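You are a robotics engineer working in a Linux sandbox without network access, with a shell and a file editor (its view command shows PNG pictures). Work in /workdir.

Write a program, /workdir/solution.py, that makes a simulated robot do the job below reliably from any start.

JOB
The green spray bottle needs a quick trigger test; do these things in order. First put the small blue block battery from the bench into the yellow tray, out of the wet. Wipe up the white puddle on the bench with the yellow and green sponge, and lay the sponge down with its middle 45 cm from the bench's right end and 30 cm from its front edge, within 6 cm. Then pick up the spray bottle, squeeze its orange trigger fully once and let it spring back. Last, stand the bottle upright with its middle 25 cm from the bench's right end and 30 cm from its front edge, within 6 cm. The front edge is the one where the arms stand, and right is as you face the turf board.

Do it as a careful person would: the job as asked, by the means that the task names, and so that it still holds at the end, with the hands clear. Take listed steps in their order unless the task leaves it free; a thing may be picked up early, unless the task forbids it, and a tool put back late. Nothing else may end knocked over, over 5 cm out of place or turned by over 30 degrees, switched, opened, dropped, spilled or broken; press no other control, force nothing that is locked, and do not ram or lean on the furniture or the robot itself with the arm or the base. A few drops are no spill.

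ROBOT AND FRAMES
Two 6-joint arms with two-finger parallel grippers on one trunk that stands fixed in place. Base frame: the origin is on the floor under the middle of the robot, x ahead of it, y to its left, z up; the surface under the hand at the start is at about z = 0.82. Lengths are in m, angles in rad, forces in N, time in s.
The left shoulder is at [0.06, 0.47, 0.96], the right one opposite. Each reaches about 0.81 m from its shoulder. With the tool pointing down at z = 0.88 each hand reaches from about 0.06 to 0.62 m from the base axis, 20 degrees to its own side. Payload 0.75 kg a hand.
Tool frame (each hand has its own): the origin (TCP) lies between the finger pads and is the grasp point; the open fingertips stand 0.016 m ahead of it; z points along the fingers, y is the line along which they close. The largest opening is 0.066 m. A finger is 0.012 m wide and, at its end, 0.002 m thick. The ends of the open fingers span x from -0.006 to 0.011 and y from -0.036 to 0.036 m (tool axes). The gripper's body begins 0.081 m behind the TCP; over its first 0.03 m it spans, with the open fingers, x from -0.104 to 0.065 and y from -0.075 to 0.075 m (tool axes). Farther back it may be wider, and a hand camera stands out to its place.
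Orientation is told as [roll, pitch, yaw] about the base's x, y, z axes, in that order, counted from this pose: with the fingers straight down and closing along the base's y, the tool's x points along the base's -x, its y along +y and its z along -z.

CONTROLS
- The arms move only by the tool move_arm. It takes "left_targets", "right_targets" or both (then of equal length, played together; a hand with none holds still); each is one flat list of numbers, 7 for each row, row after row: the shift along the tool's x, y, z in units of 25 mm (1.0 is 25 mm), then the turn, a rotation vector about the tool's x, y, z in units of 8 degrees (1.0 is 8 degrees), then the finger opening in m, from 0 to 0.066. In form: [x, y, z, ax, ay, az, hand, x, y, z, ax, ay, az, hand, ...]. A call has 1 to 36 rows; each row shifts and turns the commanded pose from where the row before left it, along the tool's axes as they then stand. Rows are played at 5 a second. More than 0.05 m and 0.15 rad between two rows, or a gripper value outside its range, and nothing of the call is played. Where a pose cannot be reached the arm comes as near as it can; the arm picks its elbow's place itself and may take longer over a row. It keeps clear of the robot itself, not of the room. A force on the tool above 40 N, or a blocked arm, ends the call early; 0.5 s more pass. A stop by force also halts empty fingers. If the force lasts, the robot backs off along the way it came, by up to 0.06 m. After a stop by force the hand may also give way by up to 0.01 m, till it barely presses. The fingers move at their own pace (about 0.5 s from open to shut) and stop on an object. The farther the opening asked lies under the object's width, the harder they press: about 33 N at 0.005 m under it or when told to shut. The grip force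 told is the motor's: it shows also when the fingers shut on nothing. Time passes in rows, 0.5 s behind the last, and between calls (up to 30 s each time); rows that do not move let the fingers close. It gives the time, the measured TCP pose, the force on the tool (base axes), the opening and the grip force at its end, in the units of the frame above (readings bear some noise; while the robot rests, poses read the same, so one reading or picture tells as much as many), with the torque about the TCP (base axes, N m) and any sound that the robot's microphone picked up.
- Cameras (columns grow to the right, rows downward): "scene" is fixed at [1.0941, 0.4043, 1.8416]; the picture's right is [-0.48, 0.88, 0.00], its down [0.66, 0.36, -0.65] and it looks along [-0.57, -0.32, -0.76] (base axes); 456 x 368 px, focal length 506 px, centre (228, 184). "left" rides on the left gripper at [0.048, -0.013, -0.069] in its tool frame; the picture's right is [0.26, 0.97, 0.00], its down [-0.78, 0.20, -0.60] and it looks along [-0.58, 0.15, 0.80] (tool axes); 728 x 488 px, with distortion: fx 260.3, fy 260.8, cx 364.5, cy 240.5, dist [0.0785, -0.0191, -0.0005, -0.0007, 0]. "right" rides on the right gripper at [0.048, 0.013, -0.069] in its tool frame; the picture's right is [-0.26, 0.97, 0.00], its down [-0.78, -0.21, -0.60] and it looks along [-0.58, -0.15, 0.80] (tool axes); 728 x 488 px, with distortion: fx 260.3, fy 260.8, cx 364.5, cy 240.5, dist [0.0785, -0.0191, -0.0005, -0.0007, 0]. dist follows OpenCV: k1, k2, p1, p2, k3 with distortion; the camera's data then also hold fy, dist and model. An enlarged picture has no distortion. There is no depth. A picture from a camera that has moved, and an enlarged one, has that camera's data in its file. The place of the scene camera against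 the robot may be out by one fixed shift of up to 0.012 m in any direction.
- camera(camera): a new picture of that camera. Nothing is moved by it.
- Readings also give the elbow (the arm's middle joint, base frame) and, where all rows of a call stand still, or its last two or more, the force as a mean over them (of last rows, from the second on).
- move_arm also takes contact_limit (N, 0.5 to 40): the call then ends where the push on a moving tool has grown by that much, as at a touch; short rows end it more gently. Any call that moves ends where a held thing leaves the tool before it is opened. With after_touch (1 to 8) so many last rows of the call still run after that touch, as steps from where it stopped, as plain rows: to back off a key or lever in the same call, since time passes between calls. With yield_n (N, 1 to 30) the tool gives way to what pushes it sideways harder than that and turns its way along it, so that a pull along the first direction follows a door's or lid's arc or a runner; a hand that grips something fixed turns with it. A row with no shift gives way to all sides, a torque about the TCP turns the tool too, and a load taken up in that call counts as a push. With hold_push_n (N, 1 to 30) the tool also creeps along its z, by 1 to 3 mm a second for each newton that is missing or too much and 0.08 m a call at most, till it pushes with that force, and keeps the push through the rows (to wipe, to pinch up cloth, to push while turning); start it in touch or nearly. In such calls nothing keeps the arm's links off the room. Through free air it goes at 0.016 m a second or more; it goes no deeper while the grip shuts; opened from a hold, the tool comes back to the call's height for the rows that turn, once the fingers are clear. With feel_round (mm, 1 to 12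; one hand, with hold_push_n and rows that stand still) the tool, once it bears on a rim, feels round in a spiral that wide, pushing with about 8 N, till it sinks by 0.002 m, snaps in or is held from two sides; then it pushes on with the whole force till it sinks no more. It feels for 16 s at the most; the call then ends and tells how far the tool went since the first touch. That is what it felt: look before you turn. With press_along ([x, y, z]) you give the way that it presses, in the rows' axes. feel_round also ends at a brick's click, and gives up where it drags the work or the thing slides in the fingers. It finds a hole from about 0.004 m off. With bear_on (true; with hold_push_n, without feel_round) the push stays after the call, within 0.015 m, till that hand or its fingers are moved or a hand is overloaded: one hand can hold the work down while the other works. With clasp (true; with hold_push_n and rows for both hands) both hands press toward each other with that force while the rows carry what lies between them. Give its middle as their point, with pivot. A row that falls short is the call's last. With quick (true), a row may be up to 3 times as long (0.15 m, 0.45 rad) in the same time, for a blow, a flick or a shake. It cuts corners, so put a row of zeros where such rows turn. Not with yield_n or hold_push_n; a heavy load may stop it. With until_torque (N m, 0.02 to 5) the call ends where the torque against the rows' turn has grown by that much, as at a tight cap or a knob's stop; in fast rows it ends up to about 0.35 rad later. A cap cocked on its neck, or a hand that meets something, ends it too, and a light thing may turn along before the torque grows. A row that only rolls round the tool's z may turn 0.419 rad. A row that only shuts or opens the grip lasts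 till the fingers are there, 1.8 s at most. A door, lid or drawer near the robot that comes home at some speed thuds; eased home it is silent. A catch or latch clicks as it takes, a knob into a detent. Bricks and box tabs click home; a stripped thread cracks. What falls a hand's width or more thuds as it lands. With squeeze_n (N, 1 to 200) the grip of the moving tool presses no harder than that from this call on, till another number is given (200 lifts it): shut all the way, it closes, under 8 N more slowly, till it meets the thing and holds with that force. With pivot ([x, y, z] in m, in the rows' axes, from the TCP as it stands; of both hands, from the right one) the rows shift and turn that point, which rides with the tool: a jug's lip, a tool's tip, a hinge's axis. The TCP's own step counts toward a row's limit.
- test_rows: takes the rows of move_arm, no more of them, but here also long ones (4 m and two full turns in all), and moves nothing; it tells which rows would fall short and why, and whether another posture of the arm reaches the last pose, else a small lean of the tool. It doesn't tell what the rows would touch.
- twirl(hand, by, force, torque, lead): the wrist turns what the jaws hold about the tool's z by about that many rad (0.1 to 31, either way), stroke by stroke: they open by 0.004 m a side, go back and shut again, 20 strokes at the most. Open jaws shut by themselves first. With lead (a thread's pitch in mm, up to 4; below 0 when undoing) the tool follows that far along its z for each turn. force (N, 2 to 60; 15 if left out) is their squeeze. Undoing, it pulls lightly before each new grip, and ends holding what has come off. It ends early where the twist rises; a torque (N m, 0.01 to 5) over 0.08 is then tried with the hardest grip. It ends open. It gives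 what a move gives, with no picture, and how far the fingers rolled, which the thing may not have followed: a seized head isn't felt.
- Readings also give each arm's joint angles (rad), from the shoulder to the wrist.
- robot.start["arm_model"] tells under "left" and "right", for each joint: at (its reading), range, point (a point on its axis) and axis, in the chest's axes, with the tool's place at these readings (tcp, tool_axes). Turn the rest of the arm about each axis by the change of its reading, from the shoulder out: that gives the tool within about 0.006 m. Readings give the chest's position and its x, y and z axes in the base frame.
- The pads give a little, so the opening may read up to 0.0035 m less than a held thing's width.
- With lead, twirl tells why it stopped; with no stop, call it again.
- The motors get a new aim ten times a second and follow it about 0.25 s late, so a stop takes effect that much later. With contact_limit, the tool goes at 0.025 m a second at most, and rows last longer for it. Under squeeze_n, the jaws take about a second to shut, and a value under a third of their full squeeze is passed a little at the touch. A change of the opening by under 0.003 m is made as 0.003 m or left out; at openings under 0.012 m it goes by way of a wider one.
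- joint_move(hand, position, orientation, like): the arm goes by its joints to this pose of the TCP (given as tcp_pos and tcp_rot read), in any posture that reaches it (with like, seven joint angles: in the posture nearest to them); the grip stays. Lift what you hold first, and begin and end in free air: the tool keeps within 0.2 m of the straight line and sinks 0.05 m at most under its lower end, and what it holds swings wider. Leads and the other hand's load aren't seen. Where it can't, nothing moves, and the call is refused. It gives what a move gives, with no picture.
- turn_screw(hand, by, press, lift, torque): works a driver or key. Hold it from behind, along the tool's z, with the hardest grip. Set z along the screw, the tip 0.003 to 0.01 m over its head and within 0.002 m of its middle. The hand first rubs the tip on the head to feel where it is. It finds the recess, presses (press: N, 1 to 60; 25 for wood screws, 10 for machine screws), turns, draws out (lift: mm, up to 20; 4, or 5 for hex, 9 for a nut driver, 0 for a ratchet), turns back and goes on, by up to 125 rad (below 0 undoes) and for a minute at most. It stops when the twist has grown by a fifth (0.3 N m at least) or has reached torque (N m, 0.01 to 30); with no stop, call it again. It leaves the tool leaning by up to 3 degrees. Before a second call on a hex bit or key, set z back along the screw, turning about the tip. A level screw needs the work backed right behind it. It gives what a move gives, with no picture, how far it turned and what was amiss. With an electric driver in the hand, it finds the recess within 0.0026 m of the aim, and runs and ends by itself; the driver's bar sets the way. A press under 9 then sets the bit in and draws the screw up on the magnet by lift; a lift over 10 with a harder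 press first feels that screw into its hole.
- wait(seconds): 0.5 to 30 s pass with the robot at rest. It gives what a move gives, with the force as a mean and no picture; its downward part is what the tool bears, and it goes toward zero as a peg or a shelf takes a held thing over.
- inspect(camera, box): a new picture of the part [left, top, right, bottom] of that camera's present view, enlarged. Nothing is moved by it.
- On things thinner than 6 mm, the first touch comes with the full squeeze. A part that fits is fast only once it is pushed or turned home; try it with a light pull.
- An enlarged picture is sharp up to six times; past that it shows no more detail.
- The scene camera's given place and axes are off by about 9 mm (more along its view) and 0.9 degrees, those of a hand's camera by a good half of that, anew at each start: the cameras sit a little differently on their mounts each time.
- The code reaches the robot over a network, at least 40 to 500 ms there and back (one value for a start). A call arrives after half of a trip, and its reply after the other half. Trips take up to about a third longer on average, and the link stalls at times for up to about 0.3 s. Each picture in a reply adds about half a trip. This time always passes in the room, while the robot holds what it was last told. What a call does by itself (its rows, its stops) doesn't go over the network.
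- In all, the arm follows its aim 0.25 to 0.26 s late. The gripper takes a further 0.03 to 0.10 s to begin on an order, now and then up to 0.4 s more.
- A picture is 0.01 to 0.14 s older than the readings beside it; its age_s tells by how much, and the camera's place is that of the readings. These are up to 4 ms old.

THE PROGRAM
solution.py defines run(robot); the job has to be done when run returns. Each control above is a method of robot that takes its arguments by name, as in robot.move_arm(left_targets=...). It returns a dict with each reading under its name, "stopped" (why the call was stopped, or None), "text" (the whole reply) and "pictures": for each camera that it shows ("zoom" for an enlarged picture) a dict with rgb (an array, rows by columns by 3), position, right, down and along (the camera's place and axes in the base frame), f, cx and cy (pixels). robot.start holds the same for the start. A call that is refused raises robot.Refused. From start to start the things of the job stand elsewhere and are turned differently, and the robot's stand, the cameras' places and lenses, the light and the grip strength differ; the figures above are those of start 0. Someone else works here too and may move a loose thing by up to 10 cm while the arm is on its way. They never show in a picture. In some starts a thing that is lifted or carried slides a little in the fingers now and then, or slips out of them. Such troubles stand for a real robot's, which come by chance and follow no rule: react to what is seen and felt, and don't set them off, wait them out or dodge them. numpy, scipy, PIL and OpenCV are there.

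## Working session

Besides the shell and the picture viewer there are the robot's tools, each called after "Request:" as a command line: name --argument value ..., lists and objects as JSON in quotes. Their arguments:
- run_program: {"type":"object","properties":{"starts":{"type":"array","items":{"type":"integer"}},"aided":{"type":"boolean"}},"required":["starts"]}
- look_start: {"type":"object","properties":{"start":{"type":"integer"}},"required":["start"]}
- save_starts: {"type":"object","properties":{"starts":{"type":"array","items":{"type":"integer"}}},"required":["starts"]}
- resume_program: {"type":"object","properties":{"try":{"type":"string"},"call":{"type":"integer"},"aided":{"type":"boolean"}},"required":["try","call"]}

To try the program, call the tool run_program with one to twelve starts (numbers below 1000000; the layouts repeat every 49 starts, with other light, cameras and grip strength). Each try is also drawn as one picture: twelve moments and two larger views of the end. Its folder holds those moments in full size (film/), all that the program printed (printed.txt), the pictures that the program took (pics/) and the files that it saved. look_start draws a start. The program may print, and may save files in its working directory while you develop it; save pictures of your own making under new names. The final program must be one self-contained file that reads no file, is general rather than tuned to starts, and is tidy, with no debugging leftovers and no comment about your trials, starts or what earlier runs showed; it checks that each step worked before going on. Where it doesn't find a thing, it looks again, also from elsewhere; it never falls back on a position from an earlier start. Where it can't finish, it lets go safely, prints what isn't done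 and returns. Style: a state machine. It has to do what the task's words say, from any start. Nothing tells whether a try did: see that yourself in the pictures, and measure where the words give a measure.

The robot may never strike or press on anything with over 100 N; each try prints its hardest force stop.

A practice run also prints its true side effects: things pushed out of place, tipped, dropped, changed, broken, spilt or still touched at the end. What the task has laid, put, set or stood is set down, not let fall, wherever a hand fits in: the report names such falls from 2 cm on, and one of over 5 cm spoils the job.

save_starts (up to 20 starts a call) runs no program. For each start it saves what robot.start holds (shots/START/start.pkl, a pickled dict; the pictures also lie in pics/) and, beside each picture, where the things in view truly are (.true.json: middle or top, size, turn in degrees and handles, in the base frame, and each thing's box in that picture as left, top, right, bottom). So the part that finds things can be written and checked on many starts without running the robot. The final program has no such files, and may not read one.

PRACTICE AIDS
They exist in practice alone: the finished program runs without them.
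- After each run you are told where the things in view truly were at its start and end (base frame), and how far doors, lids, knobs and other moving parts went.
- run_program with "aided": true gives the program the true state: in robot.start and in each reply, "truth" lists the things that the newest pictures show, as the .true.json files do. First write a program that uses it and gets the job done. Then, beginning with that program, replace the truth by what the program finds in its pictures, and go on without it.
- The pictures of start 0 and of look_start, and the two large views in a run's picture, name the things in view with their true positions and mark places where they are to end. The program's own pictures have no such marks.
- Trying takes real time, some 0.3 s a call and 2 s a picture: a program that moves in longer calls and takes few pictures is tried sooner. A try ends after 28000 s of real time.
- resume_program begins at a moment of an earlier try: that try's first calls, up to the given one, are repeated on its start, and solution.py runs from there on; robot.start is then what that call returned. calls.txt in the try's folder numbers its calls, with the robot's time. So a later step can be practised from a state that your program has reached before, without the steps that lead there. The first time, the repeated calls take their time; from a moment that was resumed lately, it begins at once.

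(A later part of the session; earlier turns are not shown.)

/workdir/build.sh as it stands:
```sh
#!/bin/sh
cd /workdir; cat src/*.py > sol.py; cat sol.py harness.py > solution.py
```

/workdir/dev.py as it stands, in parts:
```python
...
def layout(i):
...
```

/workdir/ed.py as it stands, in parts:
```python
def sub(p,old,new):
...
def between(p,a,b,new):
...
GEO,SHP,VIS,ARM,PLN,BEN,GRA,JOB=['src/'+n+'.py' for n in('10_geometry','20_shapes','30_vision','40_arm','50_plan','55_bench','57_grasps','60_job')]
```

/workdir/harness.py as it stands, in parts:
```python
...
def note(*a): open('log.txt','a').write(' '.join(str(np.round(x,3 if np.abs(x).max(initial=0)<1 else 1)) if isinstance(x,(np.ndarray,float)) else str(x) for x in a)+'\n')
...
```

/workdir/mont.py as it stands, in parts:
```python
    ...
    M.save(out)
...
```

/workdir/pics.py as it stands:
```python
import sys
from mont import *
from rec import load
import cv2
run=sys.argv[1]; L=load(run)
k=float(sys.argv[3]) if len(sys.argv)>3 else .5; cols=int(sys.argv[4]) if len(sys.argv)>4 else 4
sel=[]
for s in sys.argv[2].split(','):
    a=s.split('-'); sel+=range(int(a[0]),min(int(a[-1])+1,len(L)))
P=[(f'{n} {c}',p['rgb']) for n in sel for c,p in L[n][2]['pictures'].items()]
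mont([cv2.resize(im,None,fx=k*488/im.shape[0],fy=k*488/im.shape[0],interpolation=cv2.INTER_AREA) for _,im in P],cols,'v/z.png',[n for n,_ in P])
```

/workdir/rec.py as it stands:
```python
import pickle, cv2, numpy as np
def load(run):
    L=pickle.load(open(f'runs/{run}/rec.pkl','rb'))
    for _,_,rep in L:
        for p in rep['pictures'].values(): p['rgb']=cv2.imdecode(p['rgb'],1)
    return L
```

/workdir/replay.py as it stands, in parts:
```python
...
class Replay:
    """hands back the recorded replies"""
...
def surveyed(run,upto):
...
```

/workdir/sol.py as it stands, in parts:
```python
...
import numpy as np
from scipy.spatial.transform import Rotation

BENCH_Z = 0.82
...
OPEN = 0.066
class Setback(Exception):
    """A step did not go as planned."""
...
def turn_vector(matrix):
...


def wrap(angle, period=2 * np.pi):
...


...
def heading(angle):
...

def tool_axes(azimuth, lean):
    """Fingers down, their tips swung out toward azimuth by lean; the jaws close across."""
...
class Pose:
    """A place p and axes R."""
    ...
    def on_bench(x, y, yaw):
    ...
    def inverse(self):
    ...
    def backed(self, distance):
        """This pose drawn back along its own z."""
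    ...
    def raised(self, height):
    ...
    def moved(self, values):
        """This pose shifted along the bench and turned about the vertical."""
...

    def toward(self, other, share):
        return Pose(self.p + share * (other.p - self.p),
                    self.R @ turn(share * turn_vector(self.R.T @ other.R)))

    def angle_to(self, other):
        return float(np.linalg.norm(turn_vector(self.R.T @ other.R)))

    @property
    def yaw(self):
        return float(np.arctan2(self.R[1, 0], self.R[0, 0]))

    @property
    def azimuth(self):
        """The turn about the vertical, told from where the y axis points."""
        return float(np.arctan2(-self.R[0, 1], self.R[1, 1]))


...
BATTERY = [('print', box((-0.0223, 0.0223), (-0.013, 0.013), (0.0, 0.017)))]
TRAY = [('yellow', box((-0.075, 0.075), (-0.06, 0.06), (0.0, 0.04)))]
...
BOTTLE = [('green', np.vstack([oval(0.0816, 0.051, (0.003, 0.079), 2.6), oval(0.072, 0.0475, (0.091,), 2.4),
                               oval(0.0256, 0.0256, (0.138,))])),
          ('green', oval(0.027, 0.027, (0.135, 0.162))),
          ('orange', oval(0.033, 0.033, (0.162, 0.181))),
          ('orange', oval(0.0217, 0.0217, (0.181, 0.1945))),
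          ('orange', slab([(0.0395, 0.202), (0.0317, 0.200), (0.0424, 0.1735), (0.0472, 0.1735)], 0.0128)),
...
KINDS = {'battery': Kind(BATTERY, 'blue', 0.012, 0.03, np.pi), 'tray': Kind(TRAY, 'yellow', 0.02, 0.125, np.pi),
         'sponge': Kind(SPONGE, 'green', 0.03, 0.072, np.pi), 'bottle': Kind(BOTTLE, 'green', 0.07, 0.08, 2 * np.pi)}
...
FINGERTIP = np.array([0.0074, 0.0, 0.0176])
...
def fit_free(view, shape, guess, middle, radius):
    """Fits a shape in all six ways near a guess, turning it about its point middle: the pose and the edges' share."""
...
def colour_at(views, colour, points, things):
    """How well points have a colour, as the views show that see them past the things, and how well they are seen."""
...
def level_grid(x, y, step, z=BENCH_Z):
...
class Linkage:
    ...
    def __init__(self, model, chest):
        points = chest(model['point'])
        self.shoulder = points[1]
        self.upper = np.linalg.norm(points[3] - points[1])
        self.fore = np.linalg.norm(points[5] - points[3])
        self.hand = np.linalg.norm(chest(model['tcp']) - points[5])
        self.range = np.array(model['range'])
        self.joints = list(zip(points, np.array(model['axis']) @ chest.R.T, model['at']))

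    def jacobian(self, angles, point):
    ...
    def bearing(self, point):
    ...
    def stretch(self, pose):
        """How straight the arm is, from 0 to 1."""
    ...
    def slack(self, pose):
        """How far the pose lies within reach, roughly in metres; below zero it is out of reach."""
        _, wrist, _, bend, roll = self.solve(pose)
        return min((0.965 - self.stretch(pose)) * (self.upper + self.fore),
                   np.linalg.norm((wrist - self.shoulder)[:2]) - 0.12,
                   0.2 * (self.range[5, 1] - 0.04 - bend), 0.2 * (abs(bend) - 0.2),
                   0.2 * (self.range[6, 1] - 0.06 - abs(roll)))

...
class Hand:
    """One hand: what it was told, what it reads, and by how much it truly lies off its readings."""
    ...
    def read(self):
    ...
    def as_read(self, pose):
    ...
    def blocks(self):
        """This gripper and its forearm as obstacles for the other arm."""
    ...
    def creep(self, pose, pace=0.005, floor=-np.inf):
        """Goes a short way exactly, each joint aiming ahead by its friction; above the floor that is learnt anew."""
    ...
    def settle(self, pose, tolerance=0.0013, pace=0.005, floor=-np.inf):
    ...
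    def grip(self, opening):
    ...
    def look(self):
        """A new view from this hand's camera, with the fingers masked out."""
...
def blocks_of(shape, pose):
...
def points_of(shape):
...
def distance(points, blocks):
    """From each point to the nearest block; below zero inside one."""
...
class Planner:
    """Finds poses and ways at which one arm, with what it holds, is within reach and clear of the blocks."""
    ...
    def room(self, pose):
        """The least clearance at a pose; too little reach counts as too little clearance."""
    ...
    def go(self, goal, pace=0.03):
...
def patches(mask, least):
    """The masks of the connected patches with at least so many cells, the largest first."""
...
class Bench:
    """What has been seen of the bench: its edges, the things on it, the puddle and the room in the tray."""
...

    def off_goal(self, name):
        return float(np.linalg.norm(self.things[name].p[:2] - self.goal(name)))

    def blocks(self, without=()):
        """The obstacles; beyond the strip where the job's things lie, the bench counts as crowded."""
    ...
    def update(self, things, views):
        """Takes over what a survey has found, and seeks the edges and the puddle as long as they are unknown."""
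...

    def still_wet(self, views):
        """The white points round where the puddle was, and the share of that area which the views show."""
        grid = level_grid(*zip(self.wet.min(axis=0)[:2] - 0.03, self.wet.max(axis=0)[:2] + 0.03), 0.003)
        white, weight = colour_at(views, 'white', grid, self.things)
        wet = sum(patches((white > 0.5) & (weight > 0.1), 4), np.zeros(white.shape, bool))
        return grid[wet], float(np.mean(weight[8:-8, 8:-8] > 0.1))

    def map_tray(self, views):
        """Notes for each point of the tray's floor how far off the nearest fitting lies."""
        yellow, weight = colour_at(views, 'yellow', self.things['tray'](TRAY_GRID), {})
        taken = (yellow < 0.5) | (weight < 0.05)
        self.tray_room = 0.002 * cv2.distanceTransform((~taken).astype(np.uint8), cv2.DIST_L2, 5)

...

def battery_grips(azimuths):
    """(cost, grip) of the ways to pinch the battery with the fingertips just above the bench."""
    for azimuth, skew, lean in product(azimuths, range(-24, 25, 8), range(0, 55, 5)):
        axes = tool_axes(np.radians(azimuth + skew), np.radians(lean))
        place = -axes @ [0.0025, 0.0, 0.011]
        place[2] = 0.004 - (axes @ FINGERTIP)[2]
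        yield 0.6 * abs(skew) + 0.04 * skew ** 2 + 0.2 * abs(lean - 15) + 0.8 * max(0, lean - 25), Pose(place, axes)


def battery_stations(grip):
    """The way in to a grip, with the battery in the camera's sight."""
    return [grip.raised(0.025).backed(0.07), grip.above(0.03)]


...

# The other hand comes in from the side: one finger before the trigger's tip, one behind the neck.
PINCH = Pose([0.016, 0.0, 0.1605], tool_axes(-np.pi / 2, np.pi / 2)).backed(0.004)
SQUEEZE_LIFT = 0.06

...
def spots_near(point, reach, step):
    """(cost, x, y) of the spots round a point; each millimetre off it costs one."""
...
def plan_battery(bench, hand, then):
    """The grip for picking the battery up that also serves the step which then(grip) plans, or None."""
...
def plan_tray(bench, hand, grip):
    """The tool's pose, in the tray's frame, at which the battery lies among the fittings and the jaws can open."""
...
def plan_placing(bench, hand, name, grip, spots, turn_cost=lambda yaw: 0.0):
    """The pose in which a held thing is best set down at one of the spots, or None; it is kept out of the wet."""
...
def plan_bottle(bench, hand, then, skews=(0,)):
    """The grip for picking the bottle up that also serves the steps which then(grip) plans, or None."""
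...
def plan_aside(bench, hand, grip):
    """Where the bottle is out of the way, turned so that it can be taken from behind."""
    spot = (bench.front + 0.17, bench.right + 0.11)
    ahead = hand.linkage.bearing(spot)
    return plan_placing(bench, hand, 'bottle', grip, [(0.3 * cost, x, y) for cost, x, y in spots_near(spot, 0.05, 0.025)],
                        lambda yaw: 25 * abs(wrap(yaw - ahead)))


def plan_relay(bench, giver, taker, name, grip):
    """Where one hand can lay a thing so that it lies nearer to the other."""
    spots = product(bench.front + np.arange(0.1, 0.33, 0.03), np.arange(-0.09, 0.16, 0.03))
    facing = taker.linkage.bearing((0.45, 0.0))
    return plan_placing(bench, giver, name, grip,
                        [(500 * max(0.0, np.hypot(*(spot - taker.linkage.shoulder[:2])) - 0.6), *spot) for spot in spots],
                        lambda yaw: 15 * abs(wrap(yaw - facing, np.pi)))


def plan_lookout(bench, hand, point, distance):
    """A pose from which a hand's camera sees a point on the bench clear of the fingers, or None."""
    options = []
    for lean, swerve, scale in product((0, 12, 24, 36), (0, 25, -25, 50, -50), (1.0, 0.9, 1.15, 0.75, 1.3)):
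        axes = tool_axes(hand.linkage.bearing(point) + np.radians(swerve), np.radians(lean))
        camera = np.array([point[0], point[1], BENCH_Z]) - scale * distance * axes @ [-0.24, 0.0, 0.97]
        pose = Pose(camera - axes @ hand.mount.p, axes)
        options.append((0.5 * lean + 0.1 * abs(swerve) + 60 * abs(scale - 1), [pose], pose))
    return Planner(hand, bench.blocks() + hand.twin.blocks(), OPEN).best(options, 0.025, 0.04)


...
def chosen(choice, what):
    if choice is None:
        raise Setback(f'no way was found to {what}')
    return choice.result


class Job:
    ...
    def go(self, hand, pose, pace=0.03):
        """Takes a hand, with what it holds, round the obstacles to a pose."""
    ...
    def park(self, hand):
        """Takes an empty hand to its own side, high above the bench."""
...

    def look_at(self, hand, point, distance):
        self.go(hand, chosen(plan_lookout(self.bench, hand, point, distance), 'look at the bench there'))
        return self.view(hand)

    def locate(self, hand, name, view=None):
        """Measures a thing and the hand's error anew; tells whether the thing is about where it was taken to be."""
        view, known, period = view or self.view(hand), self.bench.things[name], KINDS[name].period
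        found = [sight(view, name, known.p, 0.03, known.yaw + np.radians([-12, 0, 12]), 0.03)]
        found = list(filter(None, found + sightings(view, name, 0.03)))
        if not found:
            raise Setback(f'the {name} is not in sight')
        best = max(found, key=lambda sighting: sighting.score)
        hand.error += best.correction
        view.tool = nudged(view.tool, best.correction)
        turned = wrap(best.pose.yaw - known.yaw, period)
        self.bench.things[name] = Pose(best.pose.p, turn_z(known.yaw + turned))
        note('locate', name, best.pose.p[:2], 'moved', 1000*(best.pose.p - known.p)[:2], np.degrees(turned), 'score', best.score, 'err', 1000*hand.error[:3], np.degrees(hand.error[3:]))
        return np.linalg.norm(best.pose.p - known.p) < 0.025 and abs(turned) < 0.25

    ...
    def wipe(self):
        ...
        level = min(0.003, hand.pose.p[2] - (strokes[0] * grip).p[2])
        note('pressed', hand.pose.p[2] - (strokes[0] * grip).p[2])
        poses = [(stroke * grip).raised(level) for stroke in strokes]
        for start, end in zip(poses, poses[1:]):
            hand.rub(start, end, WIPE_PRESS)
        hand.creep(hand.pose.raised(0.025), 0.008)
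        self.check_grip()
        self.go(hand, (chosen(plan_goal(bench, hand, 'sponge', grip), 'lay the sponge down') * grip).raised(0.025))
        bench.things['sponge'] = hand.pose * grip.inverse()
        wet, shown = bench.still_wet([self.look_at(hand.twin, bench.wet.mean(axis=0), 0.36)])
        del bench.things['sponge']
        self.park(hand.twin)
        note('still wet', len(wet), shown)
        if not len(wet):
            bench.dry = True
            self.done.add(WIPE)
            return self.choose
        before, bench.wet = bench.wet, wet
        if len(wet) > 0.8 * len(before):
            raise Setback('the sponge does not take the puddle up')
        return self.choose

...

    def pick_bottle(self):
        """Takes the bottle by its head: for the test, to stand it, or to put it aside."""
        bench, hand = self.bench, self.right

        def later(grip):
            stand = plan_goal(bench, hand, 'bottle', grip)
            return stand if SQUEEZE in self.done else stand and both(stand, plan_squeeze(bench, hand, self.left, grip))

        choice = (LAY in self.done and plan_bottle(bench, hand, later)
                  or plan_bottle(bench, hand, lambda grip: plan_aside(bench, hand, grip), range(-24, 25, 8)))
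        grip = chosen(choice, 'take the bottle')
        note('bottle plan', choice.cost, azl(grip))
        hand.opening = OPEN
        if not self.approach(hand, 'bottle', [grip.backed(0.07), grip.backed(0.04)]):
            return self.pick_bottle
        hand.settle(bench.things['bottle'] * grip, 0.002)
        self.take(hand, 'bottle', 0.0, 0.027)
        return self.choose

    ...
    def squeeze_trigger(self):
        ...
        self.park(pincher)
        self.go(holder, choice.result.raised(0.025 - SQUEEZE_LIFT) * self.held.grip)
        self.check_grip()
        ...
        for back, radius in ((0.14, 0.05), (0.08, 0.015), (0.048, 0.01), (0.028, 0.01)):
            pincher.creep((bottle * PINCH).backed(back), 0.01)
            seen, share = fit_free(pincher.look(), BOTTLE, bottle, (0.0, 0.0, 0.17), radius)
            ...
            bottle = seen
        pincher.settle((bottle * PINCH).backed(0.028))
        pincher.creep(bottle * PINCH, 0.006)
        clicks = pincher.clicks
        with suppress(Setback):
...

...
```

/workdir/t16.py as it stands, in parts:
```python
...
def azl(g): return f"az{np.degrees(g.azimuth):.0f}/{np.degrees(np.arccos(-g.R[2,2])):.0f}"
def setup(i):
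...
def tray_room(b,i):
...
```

View /workdir/runs/024_start145/film.png

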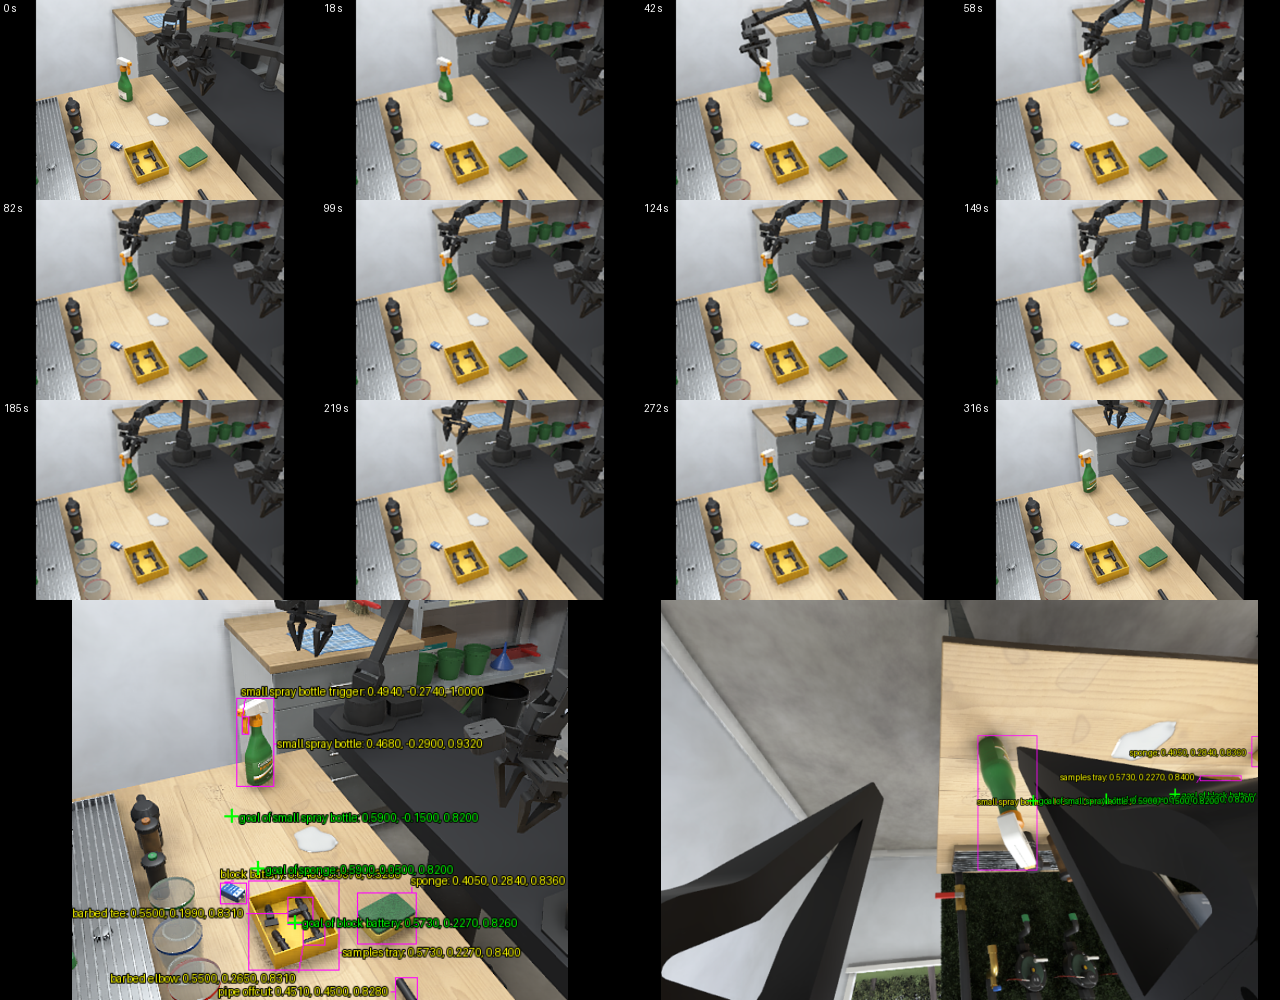

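```bash
cd /workdir && n=$(grep -n "SETBACK squeeze" runs/024_start146/log.txt | head -1 | cut -d: -f1); sed -n "$((n-26)),$((n-6))p" runs/024_start146/log.txt | cut -c1-170;  python3 pics.py 024_start146 204-210 0.6 2
```

```text
  #196 320.1 r 3  [0.4022, -0.2499, 1.0129] F [-0.9, -1.1, 7.0] w 0.024 33.2 
  #197 322.0 r 6  [0.4034, -0.2513, 1.0354] F [1.7, 0.5, -15.1] w 0.024 32.8 
  #198 camera {'camera': 'right'}
in hand bottle 0.9 [-0.2 -1.3  1.2] [0.6 1.3 0.3]
  #199 325.9 r 14  [0.3631, -0.1206, 1.0362] F [-6.7, -14.4, -4.0] w 0.024 33.5 
  #200 camera {'camera': 'right'}
in hand bottle 0.784 [-0.033  0.12  -0.075] [-0.737 -0.623 -0.035]
  #201 328.1 r 6  [0.3612, -0.1173, 1.0723] F [1.4, 0.5, -15.7] w 0.024 32.8 
  #202 331.7 l 0 {'hand': 'left', 'position': [0.334148149756742, 0.017640872308747585, 1.0389392586036066], 'like': [0.333, -0.571, 0.0, 1.911, 0.33451192888396614, -0.8
  #203 333.0 l 3  [0.335, 0.0185, 1.0351] F [7.6, -7.6, -0.8] w 0.066 0.1 
  #204 camera {'camera': 'left'}
pinch look 0.64 [-22.5 -22.7 -19.5] [-1.9  7.7 -5.6]
  #205 336.2 l 11  [0.3378, -0.0613, 0.9968] F [-7.8, 13.6, 2.8] w 0.066 0.1 
  #206 camera {'camera': 'left'}
pinch look 0.762 [7.4 1.  1.1] [-0.703 -0.25  -0.174]
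  #207 338.7 l 7  [0.3533, -0.091, 1.0035] F [-8.9, 14.8, 2.7] w 0.066 0.0 
  #208 camera {'camera': 'left'}
pinch look 0.639 [1.4 1.7 1.5] [-0.299 -0.371 -0.701]
  #209 340.8 l 5  [0.3607, -0.1088, 1.0149] F [-9.5, 15.8, 2.8] w 0.066 0.1 
  #210 camera {'camera': 'left'}
pinch look 0.599 [0.5 0.6 1.2] [0.623 0.166 0.469]
```

View /workdir/v/z.png

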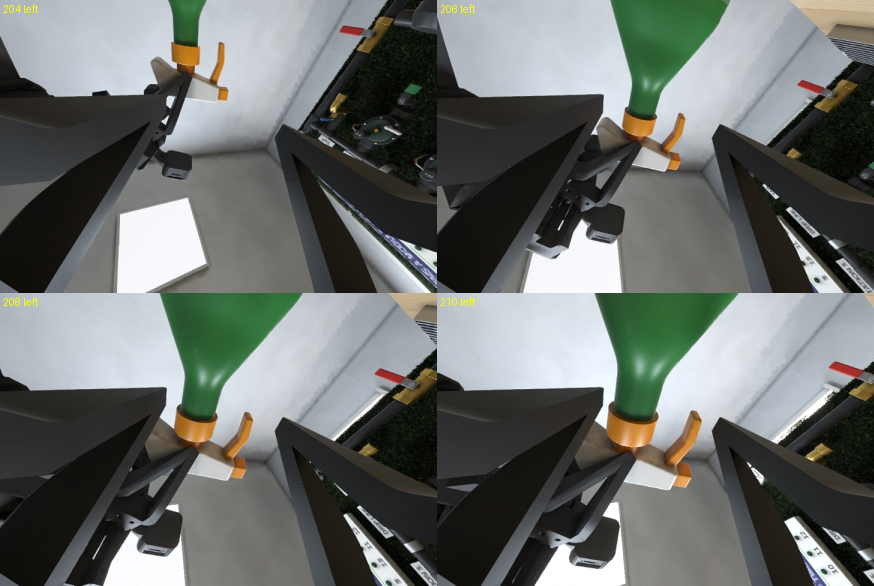

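```bash
cd /workdir && cat > t38.py <<'E'
from replay import *
import glob,re,sys
from multiprocessing import Pool
def one(d):
    run=d[5:]; lines=open(d+'/log.txt').read().split('\n'); out=[]
    idx=[i for i,l in enumerate(lines) if l.startswith('pinch look')]
    if not idx: return ''
    L=load(run); R=Replay(L); h=Hand(R,'left')
    n0=next(n for n,(nm,kw,_) in enumerate(L) if nm=='camera' and kw['camera']=='left'); R.n=n0; h.reply=L[n0][2] if 'left_tcp_pos' in L[n0][2] else L[n0-1][2]; h.look()
    for i in idx[3::4]:
        n=int(re.match(r'\s+#(\d+)',lines[i-1])[1]); R.n=n; h.reply=L[n-1][2]; v=h.look()
        b,s=fit_free(v,BOTTLE,h.pose*PINCH.backed(.028).inverse(),(0,0,.17),.015)
        m=next(k for k in range(n+1,len(L)) if L[k][1].get('left_targets',[1])[-1]==0)
        h.reply=L[m-1][2]; g=b.inverse()*h.pose; a=h.read.p
        h.reply=L[m][2]
        out.append(f"{run} s{s:.2f} off {(1000*(g.p-PINCH.p)).round(1)} rot {np.degrees(turn_vector(g.R@PINCH.R.T)).round(1)} w{h.width:.4f} {'click' in L[m][2]['text']} shut {(1000*b.R.T@(h.read.p-a)).round(0)}")
    return '\n'.join(out)
if __name__=='__main__':
    with Pool(2) as p:
        for o in p.imap(one,sorted(sum((glob.glob(f'runs/{k}*') for k in sys.argv[1:]),[]))):
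            if o: print(o,flush=True)
E
python3 t38.py 023 024
```

```text
023_start133 s0.77 off [-0.1  0.7 -2.4] rot [ 0.1 -0.5 -0.1] w0.0445 True shut [-5. -2. -1.]
023_start134 s0.65 off [-1.3 -0.5 -0.1] rot [-0.3  0.2 -0. ] w0.0460 True shut [-4. -1. -1.]
023_start136 s0.69 off [ 2.5 -0.3 -0.1] rot [ 0.2 -0.2 -0. ] w0.0451 True shut [-4. -3. -2.]
023_start137 s0.66 off [-1.6  0.4  0.9] rot [ 0.1 -0.6 -0.2] w0.0468 True shut [-2. -2. -2.]
023_start138 s0.65 off [ 0.4 -0.1 -1.8] rot [ 0.3 -0.3 -0.2] w0.0451 True shut [-5. -1. -1.]
023_start139 s0.63 off [-2.2  0.1 -0.3] rot [-0.1 -0.5 -0.5] w0.0451 True shut [-5. -1. -1.]
023_start140 s0.69 off [-0.4 -0.4 -1.6] rot [ 0.1  0.1 -0.3] w0.0454 True shut [-3. -3. -2.]
023_start141 s0.62 off [ 0.8  0.1 -1.3] rot [ 0.3  0.1 -0.5] w0.0456 True shut [-5. -1.  0.]
023_start142 s0.72 off [-1.  -0.3 -1.1] rot [0.1 0.2 0.2] w0.0454 True shut [-1. -1. -2.]
023_start143 s0.70 off [-2.   1.8 -2.8] rot [ 0.2  0.  -0.2] w0.0462 True shut [-3. -2. -2.]
024_start132 s0.63 off [ 2.2  0.2 -3.5] rot [ 0.2  0.7 -0. ] w0.0441 True shut [-7. -2. -0.]
024_start135 s0.60 off [-1.4  0.6  1.5] rot [-0.4  0.1  0.1] w0.0465 True shut [-5. -2. -1.]
024_start142 s0.63 off [-3.1 -0.5 -2. ] rot [ 0.1 -0.1 -0.3] w0.0451 True shut [-4. -1. -1.]
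024_start146 s0.60 off [2.8 2.1 0.6] rot [-0.2 -0.1  0.1] w0.0300 False shut [-10.  -3.  -1.]
024_start146 s0.57 off [-1.6 -0.2  1.6] rot [-0.3 -0.1 -0.2] w0.0454 True shut [-4. -2. -2.]
024_start147 s0.63 off [0.2 0.8 0.7] rot [ 0.2 -0.3 -0.3] w0.0454 True shut [-4. -1. -1.]
024_start148 s0.67 off [ 0.7  0.9 -0.6] rot [-0.1  0.2 -0. ] w0.0461 True shut [-3. -3. -2.]
024_start149 s0.67 off [-0.8  0.4 -0.6] rot [ 0.3 -0.2  0.2] w0.0454 True shut [-6. -2. -0.]
024_start150 s0.60 off [ 0.2 -0.  -1.3] rot [-0.   0.3 -0.3] w0.0444 True shut [-7. -2. -0.]
024_start151 s0.63 off [-0.3  0.3 -0.4] rot [ 0.2 -0.3 -0.7] w0.0451 True shut [-4. -1. -1.]
024_start153 s0.70 off [-2.5  0.2 -2.8] rot [ 0.2 -0.4 -0. ] w0.0451 True shut [-3. -3. -1.]
```

```bash
cd /workdir && cat > t39.py <<'E'
from t16 import *
from replay import *
L_=load('024_start146')
for n in (212,213,214,215): print(n,L_[n][2]['right_tcp_pos'],L_[n][2]['right_ft_force'])
H,allv,things,groups=surveyed('024_start145',14)
L,R=H['left'],H['right']; L.twin,R.twin=R,L
b=Bench(); b.update(things,allv); tray_room(b,47)
for name,err,P in (('seen',np.r_[.0001,-.0003,.0051,np.radians([0,-4.7,-1.2])],{'tray':Pose.on_bench(.576,.233,np.radians(90)),'battery':things['battery']}),('true',np.r_[0,0,.005,np.radians([0,-4.7,-1.2])],layout(47)[0]),('true0',np.zeros(6),layout(47)[0])):
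    L.error=err; b.things.update(P); bat=b.things['battery']; out=[]
    for azs,op in (((0,180),.05),((90,-90),OPEN)):
        pl=Planner(L,b.blocks(['battery']),op)
        for c,g in battery_grips(azs):
            ps=[bat*g,bat*g.raised(.03),bat*battery_stations(g)[0]]
            rs=[pl.room(p) for p in ps]
            out.append((min(rs),azl(g),np.round(rs,4),[round(L.linkage.stretch(L.as_read(p)),3) for p in ps],round(np.degrees(wrap(ps[0].azimuth-L.linkage.bearing(ps[0].p))))))
    print(name,bat.p,np.degrees(bat.yaw))
    for o in sorted(out,key=lambda o:-o[0])[:5]: print('  ',*o[1:])
print(L.linkage.upper,L.linkage.fore,L.linkage.hand,L.linkage.range.round(2).tolist())
E
python3 t39.py
```

```text
212 [0.3612, -0.1168, 1.0792] [3.3, 5.8, -7.1]
213 [0.3612, -0.1169, 1.0795] [2.9, 6.5, -6.7]
214 [0.3707, -0.1274, 1.0806] [8.2, 1.6, -5.2]
215 [0.3717, -0.128, 1.0809] [9.7, 0.7, -5.2]
seen [0.6532 0.0878 0.82  ] 124.94683201317923
   az180/50 [0.003  0.0042 0.0375] [0.939, 0.941, 0.873] -22
   az180/45 [0.0029 0.0122 0.043 ] [0.96, 0.963, 0.902] -22
   az-172/45 [0.0005 0.0119 0.0421] [0.947, 0.951, 0.885] -14
   az-156/40 [0.0003 0.0056 0.049 ] [0.964, 0.969, 0.909] 2
   az-156/45 [0.0002 0.0128 0.0445] [0.939, 0.943, 0.873] 2
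true [0.648 0.097 0.82 ] 124.0
   az180/45 [0.0006 0.014  0.0395] [0.947, 0.951, 0.892] -24
   az-172/40 [0.     0.0173 0.0431] [0.958, 0.962, 0.906] -16
   az172/50 [0.     0.0026 0.0371] [0.948, 0.95, 0.892] -32
   az-164/45 [0.     0.0117 0.0386] [0.926, 0.93, 0.861] -8
   az172/45 [-0.0002  0.0042  0.0391] [0.966, 0.969, 0.918] -32
true0 [0.648 0.097 0.82 ] 124.0
   az180/40 [0.006  0.0096 0.0442] [0.953, 0.957, 0.907] -24
   az-156/35 [0.0029 0.0188 0.0476] [0.956, 0.961, 0.912] 0
   az-172/35 [0.0015 0.0031 0.0475] [0.965, 0.97, 0.924] -16
   az180/45 [0.0006 0.014  0.0395] [0.932, 0.936, 0.876] -24
   az-172/40 [0.     0.0193 0.0431] [0.941, 0.945, 0.889] -16
0.30590086629494845 0.2999572302845857 0.19971114140177557 [[-3.05, 3.05], [-1.82, 1.22], [0.0, 0.0], [0.03, 3.11], [-3.05, 3.05], [-1.83, 2.2], [-3.05, 3.05]]
```

```bash
cd /workdir && cat > t40.py <<'E'
from t16 import *
import sys
def bat_story(b,L,R):
    o=[];T=b.things; asided=False
    for k in range(5):
        h,c=L,plan_battery(b,L,lambda g:plan_tray(b,L,g))
        if c is None:
            h,c=R,plan_battery(b,R,lambda g:plan_relay(b,R,L,'battery',g))
        if c is None:
            c=plan_battery(b,L,lambda g:plan_relay(b,L,L,'battery',g)) if asided else None
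            if c: return o+['LEFT-RELAY']
        if c is None:
            if asided: return o+['FAIL']
            c=plan_bottle(b,R,lambda g:plan_aside(b,R,g),range(-24,25,8))
            if not c: return o+['ASIDE-NONE']
            T['bottle']=plan_aside(b,R,c.result).result; asided=True; o.append('aside'); continue
        o.append(f'{h.side[0].upper()}{c.cost:.0f}')
        if h is L: return o
        T['battery']=plan_relay(b,R,L,'battery',c.result).result
    return o+['FAIL-LOOP']
def case(i,k):
    rng=np.random.default_rng(100*i+k); b,L,R=setup(i); tray_room(b,i)
    for h in (L,R): h.error=np.r_[rng.normal(0,.002,2),rng.normal(0,.004),np.radians(rng.normal(0,2.8,3))]
    T=b.things
    for n in T: T[n]=T[n].moved(np.r_[rng.normal(0,.004,2),0])
    if k>=2:
        while True:
            p=T['battery'].moved(np.r_[heading(rng.uniform(0,6.3))[:2]*rng.uniform(.03,.09),0])
            if p.p[0]<b.front+.43 and distance(p(points_of(BATTERY)),sum((blocks_of(KINDS[n].shape,T[n]) for n in T if n!='battery'),[])).min()>.015: break
        T['battery']=p
    return b,L,R
def one(a):
    b,L,R=case(*a); p=b.things['battery']; t=b.things['tray'].inverse()(p.p)
    gapw=distance(p(points_of(BATTERY)),blocks_of(TRAY,b.things['tray'])).min()
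    return a,p.p[:2].round(3),round(np.degrees(p.yaw)),f'f{b.front:.2f} dL{np.linalg.norm(p.p[:2]-L.linkage.shoulder[:2]):.3f} dR{np.linalg.norm(p.p[:2]-R.linkage.shoulder[:2]):.3f} gap{gapw:.3f}',bat_story(b,L,R)
if __name__=='__main__':
    A=eval(sys.argv[1]) if len(sys.argv)>1 else [(i,k) for i in range(49) if i in ids for k in range(5)]
    bad=[]
    with Pool(2) as p:
        for r in p.imap(one,A):
            if r[-1][-1][0] not in 'L' or 'RELAY' in r[-1][-1] or len(sys.argv)>1: print(*r,flush=True); bad.append(r[0])
    print(len(A),bad)
E
time timeout 570 python3 t40.py
```

```text
Traceback (most recent call last):
  File "/workdir/t40.py", line 37, in <module>
    A=eval(sys.argv[1]) if len(sys.argv)>1 else [(i,k) for i in range(49) if i in ids for k in range(5)]
                                                                             ^^^^^^^^
TypeError: argument of type 'function' is not iterable

real	0m0.538s
user	0m0.651s
sys	0m0.074s
```

```bash
cd /workdir && tail -3 t16.py; sed -i 's/for i in range(49) if i in ids for/for i in range(49) if i!=30 for/' t40.py && time timeout 570 python3 t40.py
```

```text
if __name__=='__main__':
    with Pool(2) as p:
        for l in p.imap(one,[int(a) for a in sys.argv[1:]] or [i for i in ids() if i<49 or i==79]): print(l,flush=True)
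(26, 4) [0.652 0.031] 174 f0.24 dL0.737 dR0.775 gap0.164 ['aside', 'FAIL']
(34, 3) [0.708 0.081] -71 f0.29 dL0.755 dR0.850 gap0.213 ['aside', 'FAIL']
(34, 4) [0.692 0.057] -71 f0.29 dL0.754 dR0.822 gap0.214 ['aside', 'FAIL']
(37, 4) [ 0.666 -0.019] 0 f0.24 dL0.778 dR0.755 gap0.189 ['aside', 'FAIL']
240 [(26, 4), (34, 3), (34, 4), (37, 4)]
real	4m32.058s
user	8m41.504s
sys	0m2.481s
```

```bash
cd /workdir && grep -n -B8 "still wet 5" runs/024_start146/log.txt | grep camera; grep -B6 -A1 "SETBACK" runs/024_start150/log.txt | cut -c1-200;  grep "^survey" runs/024_start150/log.txt | cut -c1-150; grep -h "still wet" runs/02*/log.txt | sort | uniq -c; n=$(grep -B8 "still wet 5" runs/024_start146/log.txt | grep camera | tail -1 | sed 's/ *#\([0-9]*\).*/\1/'); python3 pics.py 024_start146 $n 1.3 1
```

```text
116-  #84 camera {'camera': 'right'}
battery plan left 72.4 az-90 ln40
  #17 25.2 l 10  [0.6065, 0.1696, 0.9188] F [-15.1, 9.6, 1.3] w 0.066 0.1 
  #18 camera {'camera': 'left'}
locate battery [0.657 0.144] moved [ 2.8 -4.9] 1.0 score 8.4 err [-0.7  0.4  4.4] [-1.1 -2.   1. ]
  #19 27.8 l 9  [0.6449, 0.147, 0.8733] F [-19.8, 13.4, 0.9] w 0.066 0.0 
  #20 camera {'camera': 'left'}
SETBACK pick_battery the battery is not in sight
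  #21 29.9 l 7  [0.6294, 0.1515, 0.918] F [21.0, -12.6, -3.3] w 0.066 0.1 
survey {'battery': [0.655, 0.149, 68.655], 'tray': [0.586, 0.443, 77.36], 'sponge': [0.357, 0.334, -9.115], 'bottle': [0.329, -0.158, 85.953]} [3, 3, 
survey {'battery': [0.618, 0.231, 68.606], 'tray': [0.587, 0.441, 77.124], 'sponge': [0.358, 0.333, -9.351], 'bottle': [0.329, -0.16, 85.876]} [1, 1, 
survey {'tray': [0.589, 0.444, 77.046], 'sponge': [0.544, 0.147, -29.627], 'bottle': [0.528, -0.07, 44.508]} [3, 4, 4] 0.242 -0.302 (717, [0.383, 0.10
      1 still wet 0 0.001
      1 still wet 0 0.985
      1 still wet 0 0.994
     47 still wet 0 1.0
      1 still wet 30 1.0
      1 still wet 5 1.0
```

View /workdir/v/z.png

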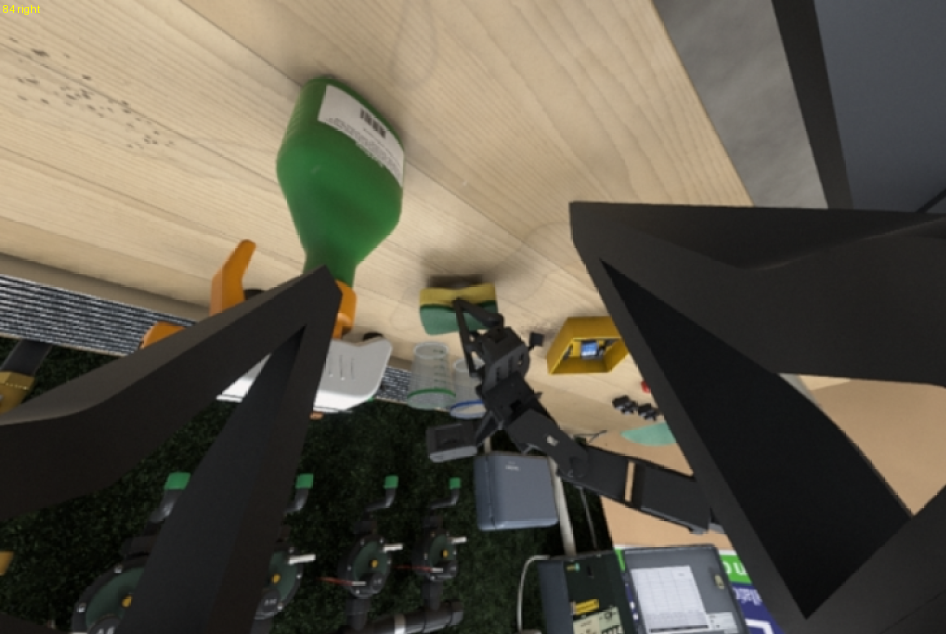

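```bash
cd /workdir && for p in "still wet 0 0.001" "still wet 30"; do f=$(grep -l "$p" runs/02*/log.txt); r=$(basename $(dirname $f)); n=$(grep -B8 "$p" $f | grep camera | tail -1 | sed 's/ *#\([0-9]*\).*/\1/'); echo $r $n; python3 pics.py $r $n 0.8 1; cp v/z.png v/z_$n.png; L="$L v/z_$n.png"; done; python3 -c "
import sys,cv2,numpy as np
cv2.imwrite('v/z.png',np.hstack([cv2.imread(f) for f in sys.argv[1:]]))" $L; cat ed.py
```

```text
023_start138 81
021_start119 82
def sub(p,old,new):
    s=open(p).read(); assert s.count(old)==1,(p,old,s.count(old)); open(p,'w').write(s.replace(old,new))
def between(p,a,b,new):
    s=open(p).read(); i=s.index(a); j=s.index(b,i); open(p,'w').write(s[:i]+new+s[j:])
GEO,SHP,VIS,ARM,PLN,BEN,GRA,JOB=['src/'+n+'.py' for n in('10_geometry','20_shapes','30_vision','40_arm','50_plan','55_bench','57_grasps','60_job')]
```

View /workdir/v/z.png

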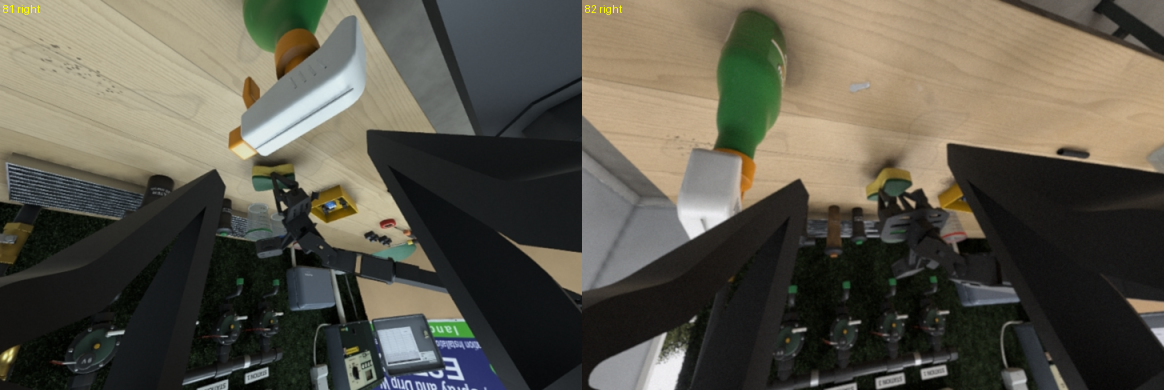

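```bash
cd /workdir && cat > e6.py <<'E'
from ed import *
# wipe check
between(BEN,"    def still_wet(self","    def map_tray",'''    def still_wet(self, views):
        """The white points on and close round the puddle's place, or None if the views do not show that place."""
        grid = level_grid(*zip(self.wet.min(axis=0)[:2] - 0.03, self.wet.max(axis=0)[:2] + 0.03), 0.003)
        off = KDTree(self.wet).query(grid)[0]
        white, weight = colour_at(views, 'white', grid, self.things)
        if np.mean(weight[off < 0.005] > 0.1) < 0.9:
            return None
        return grid[sum(patches((white > 0.5) & (weight > 0.1) & (off < 0.025), 6), np.zeros(off.shape, bool))]

''')
sub(GEO,"from scipy.spatial.transform import Rotation","from scipy.spatial import KDTree\nfrom scipy.spatial.transform import Rotation")
sub(JOB,"""        bench.things['sponge'] = hand.pose * grip.inverse()
        wet, shown = bench.still_wet([self.look_at(hand.twin, bench.wet.mean(axis=0), 0.36)])
        del bench.things['sponge']
        self.park(hand.twin)
        note('still wet', len(wet), shown)
""","""        bench.things['sponge'] = hand.pose * grip.inverse()
        wet = self.look_for_wet(hand.twin)
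        del bench.things['sponge']
        self.park(hand.twin)
        note('still wet', len(wet))
""")
sub(JOB,"""    def locate(self, hand, name, view=None):""","""    def look_for_wet(self, hand):
        views = []
        for far in (0.36, 0.25, 0.47):
            views.append(self.look_at(hand, self.bench.wet.mean(axis=0), far))
            wet = self.bench.still_wet(views)
            if wet is not None:
                return wet
        raise Setback('the wiped place is not in sight')

    def locate(self, hand, name, view=None):""")
sub(JOB,"""    def look_at(self, hand, point, distance):
        self.go(hand, chosen(plan_lookout(self.bench, hand, point, distance),""","""    def look_at(self, hand, point, far):
        self.go(hand, chosen(plan_lookout(self.bench, hand, point, far),""")
between(GRA,"def plan_lookout","    return Planner(hand, bench.blocks() + hand.twin",'''def plan_lookout(bench, hand, point, far):
    """A pose from which a hand's camera sees a point on the bench clear of the fingers and the bottle, or None."""
    point, options = np.array([point[0], point[1], BENCH_Z]), []
    for lean, swerve, scale in product((0, 12, 24, 36), (0, 25, -25, 50, -50), (1.0, 0.9, 1.15, 0.75, 1.3)):
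        axes = tool_axes(hand.linkage.bearing(point) + np.radians(swerve), np.radians(lean))
        camera = point - scale * far * axes @ [-0.24, 0.0, 0.97]
        pose = Pose(camera - axes @ hand.mount.p, axes)
        cost = 0.5 * lean + 0.1 * abs(swerve) + 60 * abs(scale - 1)
        if 'bottle' in bench.things:
            passes = distance(np.linspace(camera, point, 15), blocks_of(BOTTLE, bench.things['bottle'])).min()
            cost += 1000 * max(0.0, 0.045 - passes)
        options.append((cost, [pose], pose))
''')
# pinch entry
sub(GRA,"SQUEEZE_LIFT = 0.06","PINCH_ENTRY = PINCH.raised(-0.005)\nSQUEEZE_LIFT = 0.06")
sub(GRA,"one finger before the trigger's tip, one behind the neck.\n","one finger before the trigger's tip, one behind the neck.\n# It enters a little low, since the collar is nearly as wide as the open jaws allow.\n")
sub(JOB,"""        pincher.settle((bottle * PINCH).backed(0.028))
        pincher.creep(bottle * PINCH, 0.006)
""","""        pincher.settle((bottle * PINCH_ENTRY).backed(0.028))
        pincher.creep(bottle * PINCH_ENTRY, 0.006)
        pincher.creep(bottle * PINCH)
""")
sub(JOB,"pincher.creep((bottle * PINCH).backed(back), 0.01)","pincher.creep((bottle * PINCH_ENTRY).backed(back), 0.01)")
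# battery grips
between(GRA,"def battery_grips","def battery_stations",'''def battery_grips(azimuths):
    """(cost, grip) of the ways to pinch the battery with the fingertips just above the bench."""
    for azimuth, skew, lean, height in product(azimuths, range(-24, 25, 8), range(0, 60, 5), (0.004, 0.008)):
        axes = tool_axes(np.radians(azimuth + skew), np.radians(lean))
        place = -axes @ [0.0025, 0.0, 0.011]
        place[2] = height - (axes @ FINGERTIP)[2]
        cost = 0.6 * abs(skew) + 0.04 * skew ** 2 + 0.2 * abs(lean - 15) + 0.8 * max(0, lean - 25)
        yield cost + 8000 * (height - 0.004), Pose(place, axes)


''')
# no plan: make room or dare more
sub(ARM,"        self.range = np.array(model['range'])\n","        self.range = np.array(model['range'])\n        self.most_stretch = 0.965\n")
sub(ARM,"min((0.965 - self.stretch(pose))","min((self.most_stretch - self.stretch(pose))")
sub(BEN,"""    def off_goal(self, name):""","""    @property
    def aside(self):
        \"\"\"The spot at which the bottle is out of the way.\"\"\"
        return np.array([self.front + 0.17, self.right + 0.11])

    def off_goal(self, name):""")
between(GRA,"    spot = (bench.front + 0.17","def plan_relay",'''    ahead = hand.linkage.bearing(bench.aside)
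    spots = [(0.3 * cost, x, y) for cost, x, y in spots_near(bench.aside, 0.05, 0.025)]
    return plan_placing(bench, hand, 'bottle', grip, spots, lambda yaw: 25 * abs(wrap(yaw - ahead)))


''')
s=open(JOB).read(); assert s.count("        if choice is None:\n            return self.pick_bottle\n")==2
s=s.replace("        if choice is None:\n            return self.pick_bottle\n","        if choice is None:\n            return self.make_room\n"); open(JOB,'w').write(s)
sub(JOB,"""    def pick_bottle(self):""","""    def make_room(self):
        \"\"\"With no way to a thing, the bottle is put aside; if it stands there already, the arms may stretch farther.\"\"\"
        if np.linalg.norm(self.bench.things['bottle'].p[:2] - self.bench.aside) > 0.065:
            return self.pick_bottle
        for hand in (self.left, self.right):
            hand.linkage.most_stretch = min(0.99, hand.linkage.most_stretch + 0.01)
        return self.survey

    def pick_bottle(self):""")
E
python3 e6.py && ./build.sh && python3 t39.py | sed -n 5,12p && sed -i 's/^def case(i,k):/import os\nMS=float(os.environ.get("MS",.965))\ndef case(i,k):/; s/^    T=b.things$/    T=b.things; L.linkage.most_stretch=R.linkage.most_stretch=MS/' t40.py && for m in .965 .975 .985; do MS=$m python3 t40.py "[(26, 4), (34, 3), (34, 4), (37, 4)]" | head -4; done
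```

```text
seen [0.6532 0.0878 0.82  ] 124.94683201317923
   az180/45 [0.0035 0.0144 0.0466] [0.96, 0.964, 0.904] -22
   az-156/40 [0.0035 0.0041 0.0526] [0.964, 0.969, 0.91] 2
   az180/50 [0.0031 0.0074 0.0411] [0.939, 0.942, 0.874] -22
   az180/50 [0.003  0.0042 0.0375] [0.939, 0.941, 0.873] -22
   az180/45 [0.0029 0.0122 0.043 ] [0.96, 0.963, 0.902] -22
true [0.648 0.097 0.82 ] 124.0
   az-156/40 [0.0035 0.0249 0.0474] [0.949, 0.954, 0.895] 0
(26, 4) [0.652 0.031] 174 f0.24 dL0.737 dR0.775 gap0.164 ['L171']
(34, 3) [0.708 0.081] -71 f0.29 dL0.755 dR0.850 gap0.213 ['aside', 'FAIL']
(34, 4) [0.692 0.057] -71 f0.29 dL0.754 dR0.822 gap0.214 ['aside', 'FAIL']
(37, 4) [ 0.666 -0.019] 0 f0.24 dL0.778 dR0.755 gap0.189 ['aside', 'FAIL']
(26, 4) [0.652 0.031] 174 f0.24 dL0.737 dR0.775 gap0.164 ['L164']
(34, 3) [0.708 0.081] -71 f0.29 dL0.755 dR0.850 gap0.213 ['L323']
(34, 4) [0.692 0.057] -71 f0.29 dL0.754 dR0.822 gap0.214 ['aside', 'FAIL']
(37, 4) [ 0.666 -0.019] 0 f0.24 dL0.778 dR0.755 gap0.189 ['aside', 'FAIL']
(26, 4) [0.652 0.031] 174 f0.24 dL0.737 dR0.775 gap0.164 ['L156']
(34, 3) [0.708 0.081] -71 f0.29 dL0.755 dR0.850 gap0.213 ['L323']
(34, 4) [0.692 0.057] -71 f0.29 dL0.754 dR0.822 gap0.214 ['L313']
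(37, 4) [ 0.666 -0.019] 0 f0.24 dL0.778 dR0.755 gap0.189 ['aside', 'FAIL']Exception ignored on flushing sys.stdout:
BrokenPipeError: [Errno 32] Broken pipe
Exception ignored on flushing sys.stdout:
BrokenPipeError: [Errno 32] Broken pipe
Exception ignored on flushing sys.stdout:
BrokenPipeError: [Errno 32] Broken pipe
```

```bash
cd /workdir && sed -i 's/^b=Bench(); b.update/L.linkage.most_stretch=.975; b=Bench(); b.update/' t39.py && python3 t39.py > v/o.txt; sed -n 5,16p v/o.txt
```

```text
seen [0.6532 0.0878 0.82  ] 124.94683201317923
   az180/45 [0.0035 0.0152 0.0466] [0.96, 0.964, 0.904] -22
   az-156/40 [0.0035 0.0223 0.0526] [0.964, 0.969, 0.91] 2
   az-172/40 [0.0032 0.0111 0.0473] [0.971, 0.975, 0.919] -14
   az-172/40 [0.0032 0.0097 0.0509] [0.972, 0.976, 0.92] -14
   az180/50 [0.0031 0.0074 0.0411] [0.939, 0.942, 0.874] -22
true [0.648 0.097 0.82 ] 124.0
   az180/40 [0.0089 0.0099 0.0467] [0.97, 0.975, 0.925] -24
   az180/40 [0.006  0.0096 0.0442] [0.97, 0.974, 0.923] -24
   az-156/40 [0.0035 0.0249 0.0474] [0.949, 0.954, 0.895] 0
   az180/45 [0.002  0.014  0.0434] [0.948, 0.951, 0.893] -24
   az-114/55 [0.0019 0.0071 0.0448] [0.976, 0.978, 0.93] 43
```

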